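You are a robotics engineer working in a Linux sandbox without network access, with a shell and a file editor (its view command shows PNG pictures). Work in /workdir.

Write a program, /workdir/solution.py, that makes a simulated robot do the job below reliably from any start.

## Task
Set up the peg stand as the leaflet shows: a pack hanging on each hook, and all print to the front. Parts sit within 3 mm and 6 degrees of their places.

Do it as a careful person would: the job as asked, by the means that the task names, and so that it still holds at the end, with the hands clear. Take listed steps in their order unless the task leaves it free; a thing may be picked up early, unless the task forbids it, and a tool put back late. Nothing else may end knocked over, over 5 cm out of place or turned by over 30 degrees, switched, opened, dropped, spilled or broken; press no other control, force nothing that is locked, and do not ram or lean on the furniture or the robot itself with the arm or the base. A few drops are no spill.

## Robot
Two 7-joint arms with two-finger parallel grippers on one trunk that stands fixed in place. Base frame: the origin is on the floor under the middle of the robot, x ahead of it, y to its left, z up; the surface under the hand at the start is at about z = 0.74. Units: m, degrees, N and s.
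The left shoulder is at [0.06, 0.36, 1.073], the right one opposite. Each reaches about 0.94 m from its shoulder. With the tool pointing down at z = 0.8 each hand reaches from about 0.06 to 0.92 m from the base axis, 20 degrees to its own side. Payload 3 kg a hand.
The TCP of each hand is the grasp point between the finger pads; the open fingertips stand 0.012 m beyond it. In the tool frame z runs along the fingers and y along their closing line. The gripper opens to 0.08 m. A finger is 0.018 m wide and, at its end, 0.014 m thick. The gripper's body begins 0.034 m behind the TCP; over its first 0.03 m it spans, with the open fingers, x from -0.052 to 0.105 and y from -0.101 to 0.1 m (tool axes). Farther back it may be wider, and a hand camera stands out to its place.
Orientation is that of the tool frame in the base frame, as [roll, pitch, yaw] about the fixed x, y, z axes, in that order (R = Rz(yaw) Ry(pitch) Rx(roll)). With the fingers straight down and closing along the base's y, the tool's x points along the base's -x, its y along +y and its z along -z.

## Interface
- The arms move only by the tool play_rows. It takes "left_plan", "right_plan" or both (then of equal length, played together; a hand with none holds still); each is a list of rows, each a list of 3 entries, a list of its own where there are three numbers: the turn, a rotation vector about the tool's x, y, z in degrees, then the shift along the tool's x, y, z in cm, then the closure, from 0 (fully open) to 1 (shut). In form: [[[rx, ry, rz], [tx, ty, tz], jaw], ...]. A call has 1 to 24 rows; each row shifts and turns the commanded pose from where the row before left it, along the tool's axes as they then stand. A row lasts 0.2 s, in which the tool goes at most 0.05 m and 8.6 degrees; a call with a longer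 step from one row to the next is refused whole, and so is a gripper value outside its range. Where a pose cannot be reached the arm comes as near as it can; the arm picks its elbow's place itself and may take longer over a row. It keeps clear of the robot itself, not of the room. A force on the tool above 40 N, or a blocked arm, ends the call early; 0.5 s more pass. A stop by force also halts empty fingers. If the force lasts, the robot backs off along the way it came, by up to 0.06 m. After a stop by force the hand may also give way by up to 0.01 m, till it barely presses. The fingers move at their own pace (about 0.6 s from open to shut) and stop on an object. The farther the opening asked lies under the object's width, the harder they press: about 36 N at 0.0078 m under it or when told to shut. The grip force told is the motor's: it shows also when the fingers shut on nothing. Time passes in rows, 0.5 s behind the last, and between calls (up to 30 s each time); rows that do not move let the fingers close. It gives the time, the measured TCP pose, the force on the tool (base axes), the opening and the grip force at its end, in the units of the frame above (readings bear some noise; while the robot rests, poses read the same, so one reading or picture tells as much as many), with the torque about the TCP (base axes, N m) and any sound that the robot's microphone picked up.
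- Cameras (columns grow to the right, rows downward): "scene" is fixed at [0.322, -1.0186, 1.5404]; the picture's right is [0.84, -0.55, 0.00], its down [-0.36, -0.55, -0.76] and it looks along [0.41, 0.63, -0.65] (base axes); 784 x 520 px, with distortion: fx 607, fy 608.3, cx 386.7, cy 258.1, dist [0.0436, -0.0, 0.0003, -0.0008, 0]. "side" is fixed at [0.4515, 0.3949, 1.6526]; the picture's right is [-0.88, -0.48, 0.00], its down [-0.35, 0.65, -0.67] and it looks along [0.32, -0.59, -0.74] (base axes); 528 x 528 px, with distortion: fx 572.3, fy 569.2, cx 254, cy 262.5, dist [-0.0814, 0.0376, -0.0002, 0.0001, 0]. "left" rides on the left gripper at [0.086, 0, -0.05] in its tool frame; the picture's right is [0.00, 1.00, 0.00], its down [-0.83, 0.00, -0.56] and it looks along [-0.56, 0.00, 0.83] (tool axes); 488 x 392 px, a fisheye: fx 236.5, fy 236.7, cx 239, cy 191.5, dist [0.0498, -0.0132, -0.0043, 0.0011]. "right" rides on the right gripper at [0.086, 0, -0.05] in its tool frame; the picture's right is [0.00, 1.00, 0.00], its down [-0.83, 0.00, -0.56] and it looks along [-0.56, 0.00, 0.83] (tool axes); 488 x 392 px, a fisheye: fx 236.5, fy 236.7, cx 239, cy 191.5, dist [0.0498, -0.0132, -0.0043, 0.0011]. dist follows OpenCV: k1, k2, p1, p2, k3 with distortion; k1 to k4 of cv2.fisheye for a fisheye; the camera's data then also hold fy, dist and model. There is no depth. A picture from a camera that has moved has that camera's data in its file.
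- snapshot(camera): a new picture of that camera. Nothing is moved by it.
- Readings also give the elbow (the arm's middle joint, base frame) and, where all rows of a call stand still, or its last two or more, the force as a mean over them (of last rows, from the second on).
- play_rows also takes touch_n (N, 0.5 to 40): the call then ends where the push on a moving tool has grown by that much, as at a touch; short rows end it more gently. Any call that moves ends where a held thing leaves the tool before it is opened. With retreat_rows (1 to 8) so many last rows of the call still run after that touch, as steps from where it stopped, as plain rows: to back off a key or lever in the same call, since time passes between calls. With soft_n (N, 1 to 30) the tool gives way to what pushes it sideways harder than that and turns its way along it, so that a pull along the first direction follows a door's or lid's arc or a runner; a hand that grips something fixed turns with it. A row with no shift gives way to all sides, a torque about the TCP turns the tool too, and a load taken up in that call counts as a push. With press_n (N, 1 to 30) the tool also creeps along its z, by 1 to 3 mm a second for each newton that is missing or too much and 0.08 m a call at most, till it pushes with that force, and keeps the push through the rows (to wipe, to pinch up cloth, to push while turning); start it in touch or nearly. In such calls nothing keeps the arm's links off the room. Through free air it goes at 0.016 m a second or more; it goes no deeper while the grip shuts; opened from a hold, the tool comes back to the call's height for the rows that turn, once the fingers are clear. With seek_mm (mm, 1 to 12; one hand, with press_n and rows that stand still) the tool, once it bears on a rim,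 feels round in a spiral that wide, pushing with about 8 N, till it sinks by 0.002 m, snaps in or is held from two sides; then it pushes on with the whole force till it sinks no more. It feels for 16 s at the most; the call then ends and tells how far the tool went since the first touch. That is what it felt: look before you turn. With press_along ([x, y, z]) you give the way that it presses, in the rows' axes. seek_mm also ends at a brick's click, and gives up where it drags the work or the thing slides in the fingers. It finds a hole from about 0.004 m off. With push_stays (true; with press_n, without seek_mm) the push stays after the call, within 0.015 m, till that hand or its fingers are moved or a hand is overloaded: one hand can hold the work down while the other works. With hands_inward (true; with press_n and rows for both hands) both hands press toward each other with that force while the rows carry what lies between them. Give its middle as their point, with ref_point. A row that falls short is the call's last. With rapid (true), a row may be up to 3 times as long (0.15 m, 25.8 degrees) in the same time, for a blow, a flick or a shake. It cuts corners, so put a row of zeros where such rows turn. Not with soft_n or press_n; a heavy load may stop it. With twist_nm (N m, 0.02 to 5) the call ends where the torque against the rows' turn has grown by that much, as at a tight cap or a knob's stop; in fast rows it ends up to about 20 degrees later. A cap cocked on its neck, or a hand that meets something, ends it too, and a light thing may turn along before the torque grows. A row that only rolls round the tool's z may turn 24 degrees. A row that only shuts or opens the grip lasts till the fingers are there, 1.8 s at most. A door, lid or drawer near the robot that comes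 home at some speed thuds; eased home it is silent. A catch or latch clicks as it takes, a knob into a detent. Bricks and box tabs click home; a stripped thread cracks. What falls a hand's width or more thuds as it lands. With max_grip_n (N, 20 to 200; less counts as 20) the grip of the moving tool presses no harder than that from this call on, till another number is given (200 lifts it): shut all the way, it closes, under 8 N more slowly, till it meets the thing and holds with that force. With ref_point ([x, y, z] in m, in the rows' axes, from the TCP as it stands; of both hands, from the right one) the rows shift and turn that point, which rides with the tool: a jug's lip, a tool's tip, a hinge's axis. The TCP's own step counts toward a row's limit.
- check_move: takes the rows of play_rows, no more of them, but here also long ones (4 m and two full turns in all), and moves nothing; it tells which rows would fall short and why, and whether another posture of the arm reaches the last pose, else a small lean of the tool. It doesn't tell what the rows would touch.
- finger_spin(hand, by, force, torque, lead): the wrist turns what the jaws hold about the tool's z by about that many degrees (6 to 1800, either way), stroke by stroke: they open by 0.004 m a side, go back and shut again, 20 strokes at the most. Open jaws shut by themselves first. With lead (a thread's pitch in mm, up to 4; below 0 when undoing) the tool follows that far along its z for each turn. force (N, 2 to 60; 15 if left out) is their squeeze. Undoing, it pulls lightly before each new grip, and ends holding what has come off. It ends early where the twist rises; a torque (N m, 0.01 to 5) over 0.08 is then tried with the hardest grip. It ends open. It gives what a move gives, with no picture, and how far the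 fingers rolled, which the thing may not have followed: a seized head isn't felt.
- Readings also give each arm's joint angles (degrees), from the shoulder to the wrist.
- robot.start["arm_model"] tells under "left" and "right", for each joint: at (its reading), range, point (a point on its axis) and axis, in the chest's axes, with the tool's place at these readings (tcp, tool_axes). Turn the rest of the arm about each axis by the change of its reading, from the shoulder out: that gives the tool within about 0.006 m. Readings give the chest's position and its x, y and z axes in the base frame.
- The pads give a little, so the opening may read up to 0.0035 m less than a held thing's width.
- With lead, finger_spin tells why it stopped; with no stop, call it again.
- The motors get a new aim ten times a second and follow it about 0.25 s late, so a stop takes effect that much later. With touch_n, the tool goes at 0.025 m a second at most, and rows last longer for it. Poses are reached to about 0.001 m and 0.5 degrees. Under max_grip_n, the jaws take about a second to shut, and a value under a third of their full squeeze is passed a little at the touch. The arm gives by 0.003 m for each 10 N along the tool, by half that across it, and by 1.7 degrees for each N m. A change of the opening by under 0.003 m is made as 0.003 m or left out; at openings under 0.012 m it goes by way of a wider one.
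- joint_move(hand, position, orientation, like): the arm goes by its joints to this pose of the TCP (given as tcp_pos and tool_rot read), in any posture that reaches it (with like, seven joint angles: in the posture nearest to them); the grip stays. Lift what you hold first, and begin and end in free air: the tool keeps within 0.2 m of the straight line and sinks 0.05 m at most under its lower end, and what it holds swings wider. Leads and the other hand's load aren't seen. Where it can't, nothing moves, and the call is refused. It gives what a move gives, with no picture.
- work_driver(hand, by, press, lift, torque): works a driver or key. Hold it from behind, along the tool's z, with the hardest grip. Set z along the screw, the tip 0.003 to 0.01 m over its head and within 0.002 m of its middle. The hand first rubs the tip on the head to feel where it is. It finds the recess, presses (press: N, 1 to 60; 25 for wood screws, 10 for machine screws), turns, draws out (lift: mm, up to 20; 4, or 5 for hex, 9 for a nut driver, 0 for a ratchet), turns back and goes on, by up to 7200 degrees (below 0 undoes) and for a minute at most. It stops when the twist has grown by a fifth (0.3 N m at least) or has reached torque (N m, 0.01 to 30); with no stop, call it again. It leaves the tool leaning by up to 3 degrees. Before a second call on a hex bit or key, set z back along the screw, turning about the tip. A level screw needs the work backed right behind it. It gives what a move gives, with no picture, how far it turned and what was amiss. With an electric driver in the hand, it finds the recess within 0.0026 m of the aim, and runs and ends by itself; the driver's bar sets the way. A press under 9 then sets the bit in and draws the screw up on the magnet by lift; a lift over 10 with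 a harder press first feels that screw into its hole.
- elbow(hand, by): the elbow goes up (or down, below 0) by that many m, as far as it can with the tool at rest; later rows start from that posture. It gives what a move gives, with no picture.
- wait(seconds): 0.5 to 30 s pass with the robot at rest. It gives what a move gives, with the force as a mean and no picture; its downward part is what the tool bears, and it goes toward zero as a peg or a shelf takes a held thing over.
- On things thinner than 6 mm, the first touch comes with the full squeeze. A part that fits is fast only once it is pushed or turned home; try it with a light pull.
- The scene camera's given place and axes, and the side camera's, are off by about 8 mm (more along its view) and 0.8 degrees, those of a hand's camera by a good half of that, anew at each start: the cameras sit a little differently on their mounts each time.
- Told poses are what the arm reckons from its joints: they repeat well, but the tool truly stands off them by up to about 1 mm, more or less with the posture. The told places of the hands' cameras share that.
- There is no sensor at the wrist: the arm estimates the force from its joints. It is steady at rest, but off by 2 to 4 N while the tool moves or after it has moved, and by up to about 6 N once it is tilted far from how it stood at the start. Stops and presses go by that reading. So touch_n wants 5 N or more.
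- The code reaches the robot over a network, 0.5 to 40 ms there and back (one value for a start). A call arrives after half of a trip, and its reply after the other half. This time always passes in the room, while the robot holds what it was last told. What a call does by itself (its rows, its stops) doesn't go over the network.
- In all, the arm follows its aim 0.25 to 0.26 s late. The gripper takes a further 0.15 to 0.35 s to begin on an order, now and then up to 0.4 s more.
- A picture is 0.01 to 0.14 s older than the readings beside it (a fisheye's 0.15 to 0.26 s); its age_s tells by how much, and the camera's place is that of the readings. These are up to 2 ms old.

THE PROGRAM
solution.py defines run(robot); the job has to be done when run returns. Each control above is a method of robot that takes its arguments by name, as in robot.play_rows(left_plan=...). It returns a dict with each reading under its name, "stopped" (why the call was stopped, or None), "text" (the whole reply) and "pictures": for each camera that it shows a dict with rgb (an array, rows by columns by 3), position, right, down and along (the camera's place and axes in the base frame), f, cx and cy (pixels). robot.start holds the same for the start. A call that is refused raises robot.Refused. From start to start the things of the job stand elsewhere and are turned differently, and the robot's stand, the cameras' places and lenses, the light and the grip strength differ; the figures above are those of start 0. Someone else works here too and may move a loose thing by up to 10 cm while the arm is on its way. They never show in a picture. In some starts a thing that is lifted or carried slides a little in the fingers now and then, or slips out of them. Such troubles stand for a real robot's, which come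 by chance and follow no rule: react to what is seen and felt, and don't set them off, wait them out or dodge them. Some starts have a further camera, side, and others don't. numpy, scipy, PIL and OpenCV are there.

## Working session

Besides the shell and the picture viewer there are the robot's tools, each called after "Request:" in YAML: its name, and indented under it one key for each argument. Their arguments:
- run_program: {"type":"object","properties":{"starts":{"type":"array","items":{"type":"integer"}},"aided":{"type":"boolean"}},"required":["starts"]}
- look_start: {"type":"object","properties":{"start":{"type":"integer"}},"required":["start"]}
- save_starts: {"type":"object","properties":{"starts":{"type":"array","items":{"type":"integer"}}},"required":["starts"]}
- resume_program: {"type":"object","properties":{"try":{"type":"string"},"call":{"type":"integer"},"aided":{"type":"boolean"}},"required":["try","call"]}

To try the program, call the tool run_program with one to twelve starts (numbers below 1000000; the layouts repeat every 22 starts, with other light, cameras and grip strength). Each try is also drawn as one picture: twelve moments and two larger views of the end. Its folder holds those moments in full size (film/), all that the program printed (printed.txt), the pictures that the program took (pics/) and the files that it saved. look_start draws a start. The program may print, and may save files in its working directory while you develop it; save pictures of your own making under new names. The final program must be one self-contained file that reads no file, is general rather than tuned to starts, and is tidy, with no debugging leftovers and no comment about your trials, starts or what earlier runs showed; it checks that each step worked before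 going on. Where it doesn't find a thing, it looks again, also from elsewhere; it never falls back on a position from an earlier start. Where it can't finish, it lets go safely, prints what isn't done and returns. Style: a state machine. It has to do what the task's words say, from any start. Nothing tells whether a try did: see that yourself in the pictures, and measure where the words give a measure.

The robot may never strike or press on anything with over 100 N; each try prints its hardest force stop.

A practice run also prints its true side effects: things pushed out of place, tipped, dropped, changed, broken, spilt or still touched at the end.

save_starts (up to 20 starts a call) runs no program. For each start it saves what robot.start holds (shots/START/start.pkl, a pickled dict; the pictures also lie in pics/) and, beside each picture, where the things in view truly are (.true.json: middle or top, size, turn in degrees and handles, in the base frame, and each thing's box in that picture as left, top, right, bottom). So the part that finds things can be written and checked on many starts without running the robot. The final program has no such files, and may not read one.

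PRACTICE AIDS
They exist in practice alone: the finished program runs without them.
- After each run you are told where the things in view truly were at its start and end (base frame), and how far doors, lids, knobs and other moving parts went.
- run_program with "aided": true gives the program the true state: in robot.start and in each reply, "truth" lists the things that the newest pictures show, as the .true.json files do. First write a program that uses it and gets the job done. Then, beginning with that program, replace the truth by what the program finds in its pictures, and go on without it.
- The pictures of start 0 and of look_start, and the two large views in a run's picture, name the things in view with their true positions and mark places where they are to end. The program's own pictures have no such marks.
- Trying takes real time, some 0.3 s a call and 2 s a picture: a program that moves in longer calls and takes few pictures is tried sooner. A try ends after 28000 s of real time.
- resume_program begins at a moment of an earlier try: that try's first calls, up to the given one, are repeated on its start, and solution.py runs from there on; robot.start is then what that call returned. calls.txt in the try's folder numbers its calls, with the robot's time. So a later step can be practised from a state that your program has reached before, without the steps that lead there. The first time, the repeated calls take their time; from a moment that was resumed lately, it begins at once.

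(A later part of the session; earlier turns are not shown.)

```bash
cd /workdir && cat src/g_skills.py
```

```text
# ---------------------------------------------------------------- skills

PARKED = {"left": tool((0.42, 0.33, 1.10)), "right": tool((0.42, -0.5, 1.10))}
SURVEY_POSTS = {
    "right": [tool((0.55, -0.30, 1.07), 0, -5), tool((0.58, 0.07, 1.05), 15), tool((0.73, -0.13, 1.11), -70),
              tool((0.56, -0.63, 1.05), -5, -5), tool((0.74, -0.67, 1.09), 75)],
    "left": [tool((0.58, 0.08, 1.05), -15), tool((0.72, 0.21, 1.07), -75, 5), tool((0.68, -0.07, 1.07), 20)]}
GENTLE_GRIP, FULL_GRIP = 20, 200
DRAG_FORCE = 10
BEFORE_FRAME = 140
HEADER_SIDESTEPS = [(0, 0), (0.4, 0), (-0.4, 0), (0, 0.6), (0, -0.6), (0.8, 0.3), (-0.8, -0.3), (0.4, -0.9),
                    (-0.4, 0.9), (1.3, 0), (-1.3, 0), (0, 0)]


class Skills:
    """The steps that the job is made of. Each checks itself and raises Trouble where it fails."""

    def __init__(self, robot):
        self.left, self.right = self.arms = Arm(robot, "left"), Arm(robot, "right")
        self.left.other, self.right.other = self.right, self.left
        self.scene = Scene()
        self.planner = Planner(self.scene, self.arms)
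        self.watcher = None

    # ---- getting about

    def try_travel(self, arm, goal):
        path = [goal] if self.scene.frame.pose is None else self.planner.path(arm, goal)
        if not path:
            return False
        self.watcher = None
        try:
            arm.move(path, step=0.035, corners=False)
        except FellShort:
            return False
        return True

    def travel(self, arm, goal):
        if not self.try_travel(arm, goal):
            raise Trouble(f"the {arm.side} arm can't get to where it is needed")

    def park(self, arm):
        if not arm.held and length(arm.pose[:3, 3] - PARKED[arm.side][:3, 3]) > 0.02:
            self.travel(arm, PARKED[arm.side])
            arm.straighten()

    def withdraw(self, arm):
        """Bring the hand, with what it holds, out from among things."""
        near = Boxes.join([thing.solid for thing in self.scene.known(arm.held)] + [arm.other.solid])
        if self.planner.moving_parts(arm).at(arm.pose).clearance(near)[0] < 0.016:
            arm.feel(arm.carrying(np.array(self.planner.way_out(arm.held)[1:])) if arm.held
                     else [backed(arm.pose, STAND_OFF)], step=0.005, touch=15)

    # ---- looking

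    def survey(self, offset):
        """Look over the whole table, calibrate the cameras on the frame, and find all things."""
        scene, views = self.scene, {}
        for arm in (self.right, self.left):
            self.park(arm.other)
            views[arm] = [arm.look() for post in SURVEY_POSTS[arm.side] if self.try_travel(arm, moved(post, offset))]
        every = views[self.right] + views[self.left]
        if scene.frame.pose is None:
            scene.table = Table(every)
            if not scene.find(scene.frame, views[self.right]):
                return
            scene.measure({scene.frame: spread_of(10, 0.6, 0.2, 5)}, views[self.right], 8, calibrate=True)
            scene.measure({scene.frame: spread_of(0.3, 0.3, 0.05, 0.1)}, views[self.left], 8, calibrate=True)
        self.make_out(every)

    def make_out(self, views):
        """Search the pictures for what is missing. What shows only dimly is sought anew from close by."""
        self.scene.update(views)
        for thing in self.scene.parts:
            visited = []
            while (thing.pose is not None and thing.is_dim
                   and all(length(thing.middle - spot) > 0.03 for spot in visited)):
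                visited.append(thing.middle)
                outline, thing.pose = thing.outline, None
                closer = self.look_around(outline, 0.14 + thing.shape.radius, 2) if len(visited) < 4 else []
                if closer:
                    views = views + closer
                    self.scene.find(thing, views)
            thing.is_dim = False

    def face(self, arm, points, distance, preference):
        """Go to the best place for seeing some points; tell whether one was reached."""
        return any(self.try_travel(arm, hand) for hand in self.planner.viewpoints(arm, points, distance, preference))

    def look_around(self, points, distance, count):
        """Pictures of some points from different sides, by the nearer of the free hands."""
        middle = points.mean(0)
        arm = min(self.arms, key=lambda arm: length(middle - arm.kinematics.shoulder) + bool(arm.held))
        self.park(arm.other)
        views = []

        def preference(ways):
            taken = [unit(view.frame[:3, 3] - middle) for view in views]
            return 3 * abs(ways[:, 2] - 0.75) + sum(2.5 * ramp(ways @ way, 0.5, 1) for way in taken)

        for _ in range(count):
            if self.face(arm, points, distance, preference):
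                views.append(arm.look())
        return views

    def watch(self, arm, *later_poses):
        """A hand sees what it holds edge-on, so the other hand is brought to look from the side."""
        thing, closing = arm.held, arm.pose[:3, 1]
        points = transform(np.array([thing.pose, *later_poses]), thing.shape.points[::12]).reshape(-1, 3)
        if not arm.other.held and self.face(arm.other, points, 0.14 + thing.shape.radius, lambda ways: (
                4 * ramp(abs(ways @ closing), 0.85, 0.2) + 4 * ramp(ways[:, 2], 0.5, 0.2))):
            self.watcher = arm.other

    def looks(self, arm):
        return [arm.look()] + ([self.watcher.look()] if self.watcher is arm.other else [])

    def inspect(self, arm, base=None):
        """Measure how the held thing sits in the hand, and with it the thing that it is to go on."""
        scene, thing, views = self.scene, arm.held, self.looks(arm)
        if base:
            expected = base.pose
            scene.measure({base: SURE}, views)
            if not is_near(base, expected, 8, 4):
                raise Trouble(f"the {base.name} has moved")
        if scene.is_in_sight(thing, views):
            if not scene.track(thing, views, base):
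                raise Trouble(f"the {thing.name} can't be made out in the hand")
            arm.hold(thing)
        return views

    def align(self, arm, base, relative):
        """Bring the held thing to a pose that is given in the axes of another thing."""
        for _ in range(3):
            self.inspect(arm, base)
            goal = base.pose @ relative
            close = is_near(arm.held, goal, 3, 3)
            if not is_near(arm.held, goal, 15, 12):
                break
            arm.move([arm.carrying(goal)], step=0.005)
            if close:
                return
        raise Trouble(f"the {arm.held.name} keeps moving in the hand")

    # ---- taking

    def grasp(self, thing, step, views=()):
        """Come round a thing, looking again on the way, and shut the fingers on it."""
        arm, grasp, planned = step.arm, step.grasp, thing.pose
        views = list(views)

        def hand():
            return leant(thing.pose @ grasp.pose, step.site.lean)

        def look_again():
            views.insert(0, arm.look())
            if not self.scene.follow(thing, views, thing.carrier.slack() if thing.carrier else STILL):
                if not thing.carrier:
                    thing.lose()
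                raise Trouble(f"the {thing.name} is not where it was")
            if thing.carrier:
                thing.carrier.hold(thing)
            if not is_near(thing, planned, 10, 10):
                raise Trouble(f"the {thing.name} has moved")
            if len(views) == 1 and self.scene.drop_missing(views):
                raise Trouble("something has been moved")

        arm.grasp = grasp
        arm.jaws(grasp.opening)
        self.travel(arm, backed(hand(), STAND_OFF))
        for here, there in ((STAND_OFF, 0.025), (0.025, 0)):
            look_again()
            arm.move([backed(hand(), here)])
            if arm.feel([backed(hand(), there)], step=0.005) and length(arm.pose[:3, 3] - hand()[:3, 3]) > 3 * MM:
                raise Trouble(f"the fingers met something on the way to the {thing.name}")
        aimed = hand()[:3, 3]
        look_again()
        if thing in self.scene.hooks:  # between the fingers a hook shows too little of itself to tell its distance
            sight = unit(aimed - views[0].frame[:3, 3])
            thing.pose = moved(thing.pose, sight * (sight @ (aimed - hand()[:3, 3])))
        arm.push([hand()])
        askew = angle_between(step.site.lean, np.eye(3)) > 1
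        delicate = thing in self.scene.packs or grasp.width > 0.06 or askew or grasp.rough
        arm.jaws(0, max_grip_n=GENTLE_GRIP if delicate else FULL_GRIP)
        if arm.width < grasp.least_width or abs(arm.width - grasp.width) > 4.5 * MM and not grasp.rough:
            arm.jaws(grasp.opening)
            raise Trouble(f"the fingers didn't get hold of the {thing.name}")
        arm.hold(thing)

    def pick(self, thing, step):
        arm = step.arm
        self.park(arm.other)
        self.grasp(thing, step)
        start = arm.aim
        way = [moved(start, place[:3, 3] - thing.pose[:3, 3]) for place in self.planner.way_out(thing)[1:]]
        if arm.feel(way, step=0.004, touch=14):
            arm.feel([start])
            arm.let_go()
            raise Trouble(f"the {thing.name} is stuck")
        thing.pose = arm.clamped(thing.pose)
        if thing is self.scene.header and arm.grasp.width < 0.06:
            arm.hold(thing)
            arm.jaws(0, max_grip_n=FULL_GRIP)
        arm.hold(thing)

    def hand_over(self, thing, step):
        giver, taker = thing.carrier, step.arm
        self.park(taker)
        self.travel(giver, giver.carrying(step.site.way[0]))
        self.watch(giver)
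        views = self.inspect(giver)
        if not is_near(thing, step.site.way[0], 10, 6):
            raise Trouble(f"the {thing.name} has slid in the fingers")
        self.grasp(thing, step, views)
        self.release(giver)

    def drag(self, thing, step):
        """Slide a lying thing along the table under the shut fingers."""
        arm, (start, *_, end) = step.arm, step.site.way
        self.park(arm.other)
        self.travel(arm, backed(thing.pose @ step.grasp.pose, STAND_OFF))
        if not self.scene.follow(thing, [arm.look()], STILL) or not is_near(thing, start, 10, 10):
            raise Trouble(f"the {thing.name} has moved")
        arm.jaws(0)
        hand = thing.pose @ step.grasp.pose
        arm.feel([hand], step=0.004, touch=7)
        if length(arm.pose[:3, 3] - hand[:3, 3]) < 8 * MM:
            arm.wipe(end[:3, 3] - start[:3, 3], DRAG_FORCE)
            thing.pose = end
        arm.feel([backed(arm.pose, STAND_OFF)], step=0.005, touch=15)
        arm.jaws(FULL_OPENING)

    # ---- putting

    def release(self, arm):
        arm.let_go()
        arm.feel([backed(arm.aim, STAND_OFF)], step=0.005, touch=15)

    def put(self, thing, site):
        """Bring the held thing to a site, let go there and draw back. The frame is neared from its front."""
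        arm, scene = thing.carrier, self.scene
        base = scene.rack if site.kind == "rack" else scene.frame
        way, grip = inverse(base.pose) @ np.array(site.way), arm.grip
        self.park(arm.other)
        if site.kind in ("bar", "posts"):
            self.try_travel(arm, arm.carrying(base.pose @ shift(-BEFORE_FRAME, 0, 0) @ way[-1]))
        self.travel(arm, arm.carrying(site.way[-1]))
        self.watch(arm, site.way[0])
        if scene.drop_missing(self.inspect(arm)):
            raise Trouble("something has been moved")
        if length(arm.grip[:3, 3] - grip[:3, 3]) > 2 * MM or angle_between(arm.grip, grip) > 3:
            if np.isinf(self.planner.costs_as_held(arm, [site])[0]):
                raise Trouble(f"the {thing.name} has slid in the fingers")
        if site.kind == "table":
            self.set_down(arm, site.way)
        elif site.kind == "prong":
            self.hang_pack(arm, way)
        elif site.kind == "posts":
            self.insert_header(arm, way)
        else:
            self.seat_hook(arm, base, way)
        self.release(arm)
        return arm

    def set_down(self, arm, way):
        arm.move([arm.carrying(way[-1]), arm.carrying(moved(way[0], 12 * MM * Z))])
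        arm.feel([arm.carrying(moved(way[0], -1.5 * MM * Z))], step=0.002, touch=6)
        if arm.held.pose[2, 3] - way[0][2, 3] > 5 * MM:
            raise Trouble(f"the {arm.held.name} came down on something")

    def seat_hook(self, arm, base, way):
        """Put the longer front plate over the edge first, draw it up to the edge, then go down between the studs."""
        hook, seat, offset = arm.held, way[0], np.zeros(3)
        sidesteps = iter([1.3, -2.6, 3.7, -4.8])

        def hands(*corners):
            return [arm.carrying(base.pose @ seat @ shift(*offset + [x, 0, height])) for x, height in corners]

        def height_now():
            return (inverse(base.pose @ seat) @ hook.pose)[2, 3] / MM

        self.align(arm, base, way[-1] @ shift(-2, 0, 0))
        if arm.feel(hands((-2, 25)), step=0.002, touch=7):
            raise Trouble("the hook came down on the edge")
        self.align(arm, base, seat @ shift(-1, 0, 24))
        for attempt in range(6):
            start = min(height_now() + 3, 24)
            arm.push(hands((0, start)) if start < 16 else hands((0.7, 24)), step=0.003)
            arm.feel(hands((0, -2)) if start < 16 else hands((0.7, 15), (0, 13), (0, -2)), step=0.0015, touch=10)
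            self.inspect(arm)
            if height_now() < (3.5 if self.watcher else 5 + attempt) or attempt == 5:
                break
            arm.push([moved(arm.pose, 3 * MM * Z)], step=0.003)
            offset += [0.7, 0, 0] if height_now() > 17 else [0, next(sidesteps, 0), 0]
        if height_now() > 14:
            raise Trouble("the hook doesn't go down on its seat")

    def hang_pack(self, arm, way):
        frame = self.scene.frame
        self.align(arm, frame, way[-1])
        if arm.feel(arm.carrying(frame.pose @ way[-2:0:-1]), step=0.005):
            raise Trouble(f"the {arm.held.name} caught on the hook")
        self.align(arm, frame, way[1])
        arm.feel([arm.carrying(frame.pose @ way[0])], step=0.002)

    def insert_header(self, arm, way):
        """Come down on the posts. Where an end stays on its rim, ease off and try a little to the side."""
        frame, header, seat = self.scene.frame, arm.held, way[0]
        self.align(arm, frame, way[2])
        arm.feel([arm.carrying(frame.pose @ way[1])], step=0.003)
        self.align(arm, frame, way[1])
        left, last_slope, is_in_slots = 0, 0, False
        for back, aside in HEADER_SIDESTEPS:
            now = inverse(frame.pose @ seat) @ header.pose
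            height, slope = now[2, 3] / MM, now[2, 1]
            higher_end = height + HEADER_HALF * abs(slope)
            if higher_end < (7 if is_in_slots else 2.5):
                return
            if abs(now[1, 3]) > 8 * MM:
                break
            is_in_slots = higher_end < 11
            if is_in_slots:
                goal = moved(arm.pose, -(height + 1.5) * MM * Z)
            else:
                if abs(slope) > 0.6 * DEG:
                    left -= np.sign(slope) * (0.3 if slope * last_slope < 0 else 0.6)
                    aside, last_slope = 0, slope
                aim = frame.pose @ seat @ shift(back, left + aside, 0)
                arm.push([arm.carrying(aim @ shift(0, 0, min(height + 2, 20)) @ about(X, slope / DEG))], step=0.003)
                goal = arm.carrying(aim @ shift(0, 0, -1.5))
            arm.feel([goal], step=0.0015, touch=6)
            self.inspect(arm, frame)
        raise Trouble("the header doesn't go into its slots")

    def lay_aside(self, arm):
        """Put the held thing on a free spot of the table, as it is held, and let go."""
        self.withdraw(arm)
        for site in self.planner.lay_downs(arm):
            if self.try_travel(arm, arm.carrying(site.way[-1])):
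                break
        lowest = self.planner.moving_parts(arm).at(arm.pose).lowest()
        arm.feel([moved(arm.pose, (TABLE_Z - lowest) * Z)], step=0.003, touch=6)
        self.release(arm)

    def check(self, thing, arm):
        """See where a thing is that the hand has just let go of."""
        scene, views = self.scene, self.looks(arm)
        if not scene.follow(thing, views, FREE):
            thing.lose()
            raise Trouble(f"the {thing.name} didn't stay where it was put")
        if scene.is_over_frame(thing):
            scene.measure({thing: FREE, scene.frame: SURE}, views)

    def examine(self, things, distance, count):
        """Measure things again from several sides."""
        scene = self.scene
        views = self.look_around(np.concatenate([thing.outline for thing in things]), distance, count)
        if views:
            scene.measure({scene.frame: 3 * SURE}, views, 6)
            for thing in things:
                scene.follow(thing, views, FREE)
            self.make_out(views)
            found = {thing: FREE / 3 for thing in things if thing.pose is not None}
            scene.measure(found | {scene.frame: SURE}, views, 3)
        return bool(views)

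    def search(self, thing, radius):
        """Look for a lost thing round the place where it was last."""
        last = transform(thing.last_pose, thing.shape.middle[None])[0]
        ring = np.r_[last[:2], TABLE_Z + 0.03] + radius * np.array([X, -X, Y, -Y, 0 * Z])
        views = self.look_around(np.vstack([ring, last, last]), 0.15 + 1.2 * radius, 3)
        if views:
            self.make_out(views)
```

```bash
cd /workdir && cat src/h_main.py && cat src/e_scene.py
```

```text
# ---------------------------------------------------------------- the state machine

class State(Enum):
    SURVEY = "look over the whole table"
    CHOOSE = "take up the first open task"
    SEARCH = "look for a thing that has gone"
    PLAN = "find the next step towards the thing's place"
    PICK = "take the thing"
    HAND_OVER = "pass it to the other hand"
    DRAG = "slide it to where it can be taken"
    PUT = "put it in its place, or down for a new grasp"
    LAY_ASIDE = "lay it on the table as it is held"
    CHECK = "see that it stayed where it was put"
    REVIEW = "measure the whole stand"
    RECOVER = "draw back and look again after a trouble"
    GIVE_UP = "lay down what is held"
    FINISH = "report, and take the hands away"
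    DONE = "return"


Task = namedtuple("Task", "thing slot")

STATE_FOR_SITE = {"origin": State.PICK, "hand-over": State.HAND_OVER, "drag": State.DRAG}
SURVEY_OFFSETS = np.array([[0, 0, 0], [-0.05, 0.06, 0.02], [0.02, -0.06, 0.03], [-0.09, 0, 0]])
SEARCH_RADII = (0.09, 0.18)
MOST_TROUBLES = 20
MOST_PLANS = 70


class Job:
    """Runs the skills in the leaflet's order. Each handler returns the next state."""

    def __init__(self, robot):
        self.robot = robot
        self.skills = Skills(robot)
        self.scene, self.planner = self.skills.scene, self.skills.planner
        self.task = self.step = self.putter = None
        self.counts = Counter()

    def run(self, state=State.SURVEY):
        while state is not State.DONE:
            try:
                state = getattr(self, state.name.lower())()
            except Exception as trouble:  # a failed step, a refused call or a fit that broke down
                print(f"{state.name}: {trouble}")
                state = self.after_trouble(state)

    def after_trouble(self, state):
        if state in (State.PICK, State.HAND_OVER, State.DRAG, State.PUT):
            self.planner.shun(self.task.thing, self.step)
        if state is State.FINISH:
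            return State.DONE
        if state is State.GIVE_UP:
            return State.FINISH
        return State.RECOVER if self.count("trouble") <= MOST_TROUBLES else State.GIVE_UP

    def count(self, what):
        """How often this has now happened in the present task."""
        self.counts[what, self.task] += 1
        return self.counts[what, self.task]

    def open_tasks(self):
        """What is not in its place: the hooks from the right, the packs from the left, the header."""
        scene, tasks = self.scene, []
        hung = [is_placed(pack, scene.pack_place(slot)) for slot, pack in enumerate(scene.packs)]
        spare = [hook for hook in scene.hooks if hook not in map(scene.hook_in, range(3))]
        for slot in (2, 1, 0):
            if not scene.hook_in(slot) and all(scene.hanging_slot(pack) != slot for pack in scene.known()):
                spare.sort(key=lambda hook: -1 if hook.carrier else np.inf if hook.pose is None
                           else length(hook.middle - scene.hook_place(slot)[:3, 3]))
                tasks.append(Task(spare.pop(0), slot))
        tasks += [Task(pack, slot) for slot, pack in enumerate(scene.packs) if not hung[slot]]
        if not is_placed(scene.header, scene.header_place()):
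            tasks.append(Task(scene.header, None))
        return tasks

    # ---- states

    def survey(self):
        done = self.count("survey") - 1
        if done == len(SURVEY_OFFSETS):
            return State.GIVE_UP
        self.skills.survey(SURVEY_OFFSETS[done])
        return State.SURVEY if self.scene.frame.pose is None else State.CHOOSE

    def choose(self):
        if self.scene.frame.pose is None:
            return State.SURVEY
        tasks = self.open_tasks()
        if not tasks:
            return State.REVIEW
        self.task = next((task for task in tasks if task.thing.carrier), tasks[0])
        return State.SEARCH if self.task.thing.pose is None or self.newly_lost() else State.PLAN

    def newly_lost(self):
        return [thing for thing in self.scene.things
                if thing.pose is None and thing.last_pose is not None and self.counts[thing] < len(SEARCH_RADII)]

    def search(self):
        for thing in self.newly_lost():
            self.counts[thing] += 1
            self.skills.search(thing, SEARCH_RADII[self.counts[thing] - 1])
            if thing.pose is not None:
                self.counts[thing] = 0
            return State.CHOOSE
        return State.SURVEY

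    def plan(self):
        if self.count("plan") > MOST_PLANS:
            return State.GIVE_UP
        thing = self.task.thing
        if thing.carrier and thing.carrier.grasp.rough:
            return State.LAY_ASIDE
        last_resort = self.counts["laid aside", self.task] >= 2
        steps = self.planner.route(thing, self.planner.goals(*self.task), last_resort)
        if not steps and thing.carrier:
            return State.LAY_ASIDE
        steps = steps or self.planner.dragging(thing) or self.planner.shifting(thing)
        if not steps:
            if self.count("no way") > 2:
                return State.GIVE_UP
            raise Trouble(f"there is no way to put the {thing.name} in its place")
        self.step = steps[0]
        return STATE_FOR_SITE.get(self.step.site.kind, State.PUT)

    def pick(self):
        self.skills.pick(self.task.thing, self.step)
        return State.PLAN

    def hand_over(self):
        self.skills.hand_over(self.task.thing, self.step)
        return State.PLAN

    def drag(self):
        self.skills.drag(self.task.thing, self.step)
        self.task.thing.lose()
        return State.CHOOSE

    def put(self):
        self.putter = self.skills.put(self.task.thing, self.step.site)
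        return State.CHECK

    def lay_aside(self):
        thing = self.task.thing
        self.count("laid aside")
        self.skills.lay_aside(thing.carrier)
        thing.lose()
        return State.CHOOSE

    def check(self):
        thing = self.task.thing
        self.skills.check(thing, self.putter)
        if self.step.grasp is None and thing in [task.thing for task in self.open_tasks()]:
            self.skills.examine([thing], 0.18, 2)
        return State.CHOOSE

    def review(self):
        if not self.skills.examine([part for part in self.scene.parts if part.pose is not None], 0.27, 2):
            raise Trouble("there is no place to look at the stand from")
        return State.CHOOSE if self.open_tasks() else State.FINISH

    def recover(self):
        for arm in self.skills.arms:
            if self.scene.frame.pose is not None:
                self.skills.withdraw(arm)
        thing = self.task and self.task.thing
        if thing and thing.carrier:
            if self.count("trouble in hand") % 3 == 0 or thing.carrier.grasp.rough:
                return State.LAY_ASIDE
            self.skills.watch(thing.carrier)
            self.skills.inspect(thing.carrier)
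        elif thing and thing.pose is not None:
            self.skills.examine([thing], 0.2, 2)
        return State.CHOOSE

    def give_up(self):
        for arm in self.skills.arms:
            if arm.held:
                self.skills.lay_aside(arm)
        return State.FINISH

    def finish(self):
        if self.scene.frame.pose is None:
            print("Not done: the frame was not found.")
        elif self.open_tasks():
            print("Not in place:", ", ".join(task.thing.name for task in self.open_tasks()))
        else:
            print("The stand is set up.")
        for arm in self.skills.arms:
            self.skills.park(arm)
        return State.DONE


def run(robot):
    Job(robot).run()


# ---------------------------------------------------------------- the room as it is known

STILL = spread_of(8, 0.6, 0.3, 6)
FREE = spread_of(4, 4, 5, 5)
SURE = spread_of(2, 0.6, 0.15, 0.7)
ASTRAY = spread_of(45, 0, 0, 10)
CONVINCING, PLAIN = 0.6, 1.2
OVER_FRAME = box((-110, 30), 150, (BASE_TOP, 280))
UNDER_BAR = box((-90, 40), 128, (0, 110))

Fit = namedtuple("Fit", "merit pose edges_met", defaults=[0])


class Scene:
    """All things, where they are, and where they are to go."""

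    def __init__(self):
        self.table = None
        self.frame, self.leaflet = Thing("frame", FRAME), Thing("leaflet", LEAFLET)
        self.header, self.holder, self.rack = Thing("header", HEADER), Thing("holder", HOLDER), Thing("rack", RACK)
        self.hooks = [Thing("hook", HOOK) for _ in range(3)]
        self.packs = [Thing(f"{colour} pack", PACKS[colour]) for colour in ("red", "blue", "yellow")]
        self.things = [self.frame, self.leaflet, self.holder, self.rack, self.header] + self.packs + self.hooks
        self.parts = self.hooks + self.packs + [self.header]

    def known(self, *but):
        return [thing for thing in self.things if thing.pose is not None and thing not in but]

    def obstacles(self, *but):
        """The table, whatever may stand beside it, and the known things."""
        corners = self.table.layers(np.zeros(1))[0][[0, -1], [0, -1]] / MM
        (near, right, top), (far, left, _) = corners
        room = [box((near, far), (right, left), (0, top)), box((0, far), (left + 120, left + 500), (0, 2000))]
        return Boxes.join(room + [thing.solid for thing in self.known(*but)])

    def hook_place(self, slot):
        """Slots count from the left."""
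        return self.frame.pose @ shift(0, (1 - slot) * HOOK_PITCH, BAR_TOP)

    def pack_place(self, slot):
        """A pack hangs square to its prong, which sags a little."""
        hook = self.hook_in(slot)
        side = (inverse(self.frame.pose) @ hook.pose)[1, 3] / MM if hook else (1 - slot) * HOOK_PITCH
        middle = shift(-PACK_AHEAD, side, BAR_TOP - PRONG_DROP - 0.6 - HANG_HEIGHT + PACK_HEIGHT / 2)
        return self.frame.pose @ middle @ about(Y, -PRONG_SAG) @ shift(0, 0, -PACK_HEIGHT / 2)

    def header_place(self):
        return self.frame.pose @ shift(0, 0, SLOT_FLOOR)

    def rack_places(self, pitches):
        seats = [self.rack.pose @ shift(0, k * RACK_PITCH, RACK_TOP) for k in pitches]
        return [seat @ about(Z, yaw) for seat in seats for yaw in (0, 180)]

    def hook_in(self, slot):
        return next((hook for hook in self.hooks if is_placed(hook, self.hook_place(slot))), None)

    def is_over_frame(self, thing):
        return thing in self.parts and OVER_FRAME.at(self.frame.pose).contain(thing.middle[None])[0]

    def hanging_slot(self, thing):
        """The slot on whose prong a pack is threaded, if any."""
        if thing in self.packs:
            for slot in range(3):
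                x, y, z = (inverse(self.hook_place(slot)) @ thing.pose @ shift(0, 0, HOLE_MIDDLE))[:3, 3] / MM
                if -PRONG_REACH - 2 < x < 0 and abs(y) < 10 and abs(z + PRONG_DROP) < 12:
                    return slot
        return None

    def measure(self, priors, views, reach=4, calibrate=False):
        """Fit things to pictures. The frame may have been moved, and what it bears goes along with it."""
        frame, before = self.frame, self.frame.pose
        borne = [thing for thing in self.known(*priors) if self.is_over_frame(thing) and not thing.carrier]
        if frame in priors:
            frame.pose = self.settled(frame)
        met = fit_edges(priors, views, self.known(), reach, calibrate)
        if met.get(frame, 1) < 0.4:
            self.follow(frame, views, ASTRAY)
        for thing in borne:
            thing.pose = frame.pose @ inverse(before) @ thing.pose
        return met

    def settled(self, thing):
        """The thing's pose put right on what it rests on; None if it is far from any rest."""
        rests = [moved(rest, Z * TABLE_Z) for rest in thing.shape.rests]
        if thing in self.parts:
            if self.is_over_frame(thing):
                rests = [moved(rest, Z * BASE_TOP * MM) for rest in rests]
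            if thing not in self.packs:
                rests.append(pose(place=Z * (TABLE_Z + (HOLDER_FLOOR if thing is self.header else RACK_TOP) * MM)))
        rests = np.array(rests)
        tilts = swing(rests[:, 2, :3] @ thing.pose[:3, :3].T, Z)
        level = nudged(thing.pose, np.hstack([0 * tilts, tilts]), thing.middle)
        drops = rests[:, 2, 3] - level[:, 2, 3]
        misfit = np.hypot(length(tilts) / (15 * DEG), drops / (9 * MM)) + 9 * (rests[:, 2, :3] @ thing.pose[2, :3] < 0)
        best = misfit.argmin()
        return moved(level[best], Z * drops[best]) if misfit[best] < 1 or thing not in self.parts else None

    def _polish(self, thing, evidence, start, reach, may_flip=True):
        """The edge fit from a start, with its merit; one that rests properly is preferred to a free one."""
        thing.pose = start
        if thing.carrier:
            variants = [(thing.carrier.clamped(start), thing.carrier.slack(), 0.3)]
        else:
            variants = [(self.settled(thing), STILL, 0.15)] + [(start, FREE, 0)] * (thing in self.parts)
        results = []
        for thing.pose, freedom, bonus in variants:
            if thing.pose is not None:
                met = fit_edges({thing: freedom}, evidence.views, self.known(), reach)[thing]
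                found = evidence.facing(thing.pose) if may_flip else thing.pose
                results.append(Fit(met + evidence.support(found) + bonus, found, met))
        return max(results, key=lambda fit: fit.merit)

    def follow(self, thing, views, spread, searches=1):
        """Measure a thing that is about where it was; tell whether it is really there."""
        evidence, before = Evidence(thing.shape, views, self.known(thing), self.table), thing.pose
        options = 4 if thing in self.parts else 8, not (thing.carrier or self.is_over_frame(thing))
        best = self._polish(thing, evidence, before, *options)
        if thing is self.header:
            spread = block_diag(np.eye(3) - np.outer(before[:3, 1], before[:3, 1]), np.eye(3)) @ spread
        if best.edges_met < 0.8:
            fits = [self._polish(thing, evidence, start, *options)
                    for start in evidence.climb(np.array([before] * searches), spread, tries=60)]
            better = [fit for fit in fits if fit.merit > 1.12 * best.merit + 0.02
                      and (not thing.carrier or thing.carrier.may_hold(fit.pose))]
            best = max(better, key=lambda fit: fit.merit, default=best)
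        offset = evidence.header_offset(best.pose) if thing is self.header else 0
        if abs(offset) > 3:
            best = self._polish(thing, evidence, best.pose @ shift(0, offset, 0), *options)
        is_there = best.merit > CONVINCING or best.edges_met > 0.7
        thing.pose = best.pose if is_there else before
        return is_there

    def track(self, thing, views, base=None):
        """Measure how a thing sits in the hand, and tell whether it is there. A slide has to show plainly to count."""
        evidence, arm, before = Evidence(thing.shape, views, self.known(thing), self.table), thing.carrier, thing.pose
        firm = arm.slack(down=0, pivot=1)

        def firm_fit(reach):
            met = fit_edges({thing: firm}, views, self.known(), reach)[thing]
            return Fit(met + evidence.support(thing.pose), thing.pose, met)

        unslid, thing.pose = firm_fit(4), before
        is_there = self.follow(thing, views, arm.slack())
        if not is_there or firm_fit(2).edges_met < 0.5:
            is_there = self.follow(thing, views, arm.slack(down=7, aside=7, pivot=12), searches=10)
        if not is_there:
            return False
        if not is_near(thing, before, 4, 4):
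            self.follow(thing, views, 2 * arm.slack())
        has_risen = thing.pose[2, 3] > unslid.pose[2, 3] + MM
        if firm_fit(2).merit < unslid.merit + 0.06 + 0.09 * has_risen:
            thing.pose = unslid.pose
        if base:
            self.measure({thing: firm, base: SURE}, views, 2)
        return True

    def drop_missing(self, views):
        """Forget the places of loose things that are no longer there; tell whether there were any."""
        missing = [thing for thing in self.known(self.frame, self.holder, self.rack) if not thing.carrier
                   and self.is_missing(thing, views) and not self.follow(thing, views, STILL)]
        for thing in missing:
            thing.lose()
        return bool(missing)

    def update(self, views):
        """Search the pictures for all things that are not known, or no longer where they were."""
        self.drop_missing(views)
        for thing in self.things:
            if thing is self.holder and thing.pose is None:
                self.find_full_holder(views)
            if thing.pose is None:
                self.find(thing, views)

    def find_full_holder(self, views):
        """The header and its holder hide much of each other, so they are first looked for as one."""
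        both = Thing("full holder", FULL_HOLDER)
        if self.header.pose is None and self.find(both, views):
            self.holder.pose, self.header.pose = both.pose, both.pose @ shift(0, 0, HOLDER_FLOOR)

    def is_in_sight(self, thing, views):
        """Whether some picture shows a good part of the thing."""
        seen, whole = (np.array([Evidence(thing.shape, [view], others).weigh(thing.pose[None])[1][0] for view in views])
                       for others in (self.known(thing), []))
        return (seen > np.maximum(0.3 * whole, 300)).any()

    def is_missing(self, thing, views):
        """Whether the thing's place is well in sight and plainly doesn't show it."""
        (score,), (seen,) = Evidence(thing.shape, views, self.known(thing)).weigh(thing.pose[None])
        return seen > 250 and score < -0.5 * seen

    def likely_poses(self, thing):
        """Seats in which the thing may be, apart from standing or lying somewhere."""
        seats = [] if thing.last_pose is None else [thing.last_pose]
        if thing in self.hooks and self.rack.pose is not None:
            seats += self.rack_places(np.linspace(-1.3, 1.3, 27))
        if thing is self.header and self.holder.pose is not None:
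            seats.append(self.holder.pose @ shift(0, 0, HOLDER_FLOOR))
        if self.frame.pose is not None:
            if thing in self.hooks:
                seats += [self.frame.pose @ shift(0, y, BAR_TOP + z)
                          for y in np.arange(-119, 120, 8.5) for z in (0, 8, 17)]
            if thing in self.packs:
                seats += [self.pack_place(slot) @ shift(x, 0, 0) for slot in range(3) for x in (-15, 0, 15)]
            if thing is self.header:
                seats.append(self.header_place())
        return np.array(seats).reshape(-1, 4, 4)

    def find(self, thing, views):
        """Search the pictures for a thing in any pose; tell whether it was found."""
        shape, others = thing.shape, self.known(thing)
        evidence = Evidence(shape, views, others, self.table, doubt=0.05)
        tumbles = len(shape.rests) > 1
        bands = [([0.008, 0.025, 0.045], 4), ([0.07, 0.11, 0.16], 1)] if tumbles else [([0.005, shape.middle[2]], 3)]
        places = np.concatenate([evidence.peaks(self.table.layers(heights), count) for heights, count in bands])
        floors = (TABLE_Z, TABLE_Z + BASE_TOP * MM) if tumbles else (TABLE_Z,)
        guesses = [resting_poses(shape, places, floors), self.likely_poses(thing)]
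        reach = shape.radius / MM / 5
        best = self._refine(thing, evidence, np.concatenate(guesses),
                            spread_of(reach, 2, 4, 8) if tumbles else spread_of(reach, 0, 0, 8))
        if tumbles and best.merit < 1.2 and len(places):
            turns = pose(Rotation.random(1200, random_state=1).as_matrix())
            tumbled = self._refine(thing, evidence, centred(shape, turns, places), spread_of(reach, reach, 10, 10))
            best = max(best, tumbled, key=lambda fit: fit.merit)
        thing.pose = best.pose if best.merit > CONVINCING else None
        thing.is_dim = thing.pose is not None and thing in self.parts and best.merit < PLAIN
        return thing.pose is not None or self.is_still_seated(thing, views)

    def is_still_seated(self, thing, views):
        """A hook on the bar hardly stands out from the leaflet, but its edges tell whether it is where it was."""
        if thing in self.hooks and thing.last_pose is not None:
            vacant = [self.hook_place(slot) for slot in range(3) if not self.hook_in(slot)]
            thing.pose = thing.last_pose
            if any(is_placed(thing, place) for place in vacant) and self.follow(thing, views, STILL):
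                return True
            thing.pose = None
        return False

    def _refine(self, thing, evidence, guesses, spread):
        """The best fit that comes of some guesses and neither floats nor lies inside something else."""
        others, results = self.obstacles(thing), [Fit(0, None)]

        def gaps(poses):
            return abs(thing.shape.solid.at(poses).clearance(others))

        if thing in self.parts and len(guesses):
            guesses = guesses[gaps(guesses) < 12 * MM]
        if len(guesses):
            count = 32 if thing in self.hooks else 10
            climbed = evidence.climb(evidence.best(guesses, count), spread, stride=2)
            scores = evidence.weigh(climbed)[0]
            for candidate, score in zip(climbed[:count * 2 // 5], scores):
                if score > max(0.5 * scores.max(), 70):
                    fit = self._polish(thing, evidence, candidate, 3 if thing in self.parts else 8)
                    if thing not in self.parts or gaps(fit.pose)[0] < 4.5 * MM:
                        results.append(Fit(fit.merit * (score / scores.max() * min(score / 900, 1)) ** 0.3, fit.pose))
        return max(results, key=lambda fit: fit.merit)


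def is_near(thing, place, millimetres, degrees):
    return (thing.pose is not None and angle_between(thing.pose, place) < degrees
            and length(thing.middle - transform(place, thing.shape.middle[None])[0]) < millimetres * MM)


def is_placed(thing, place):
    """Whether a thing sits free at a place, as closely as the task asks."""
    return is_near(thing, place, 3, 6) and not thing.carrier
```

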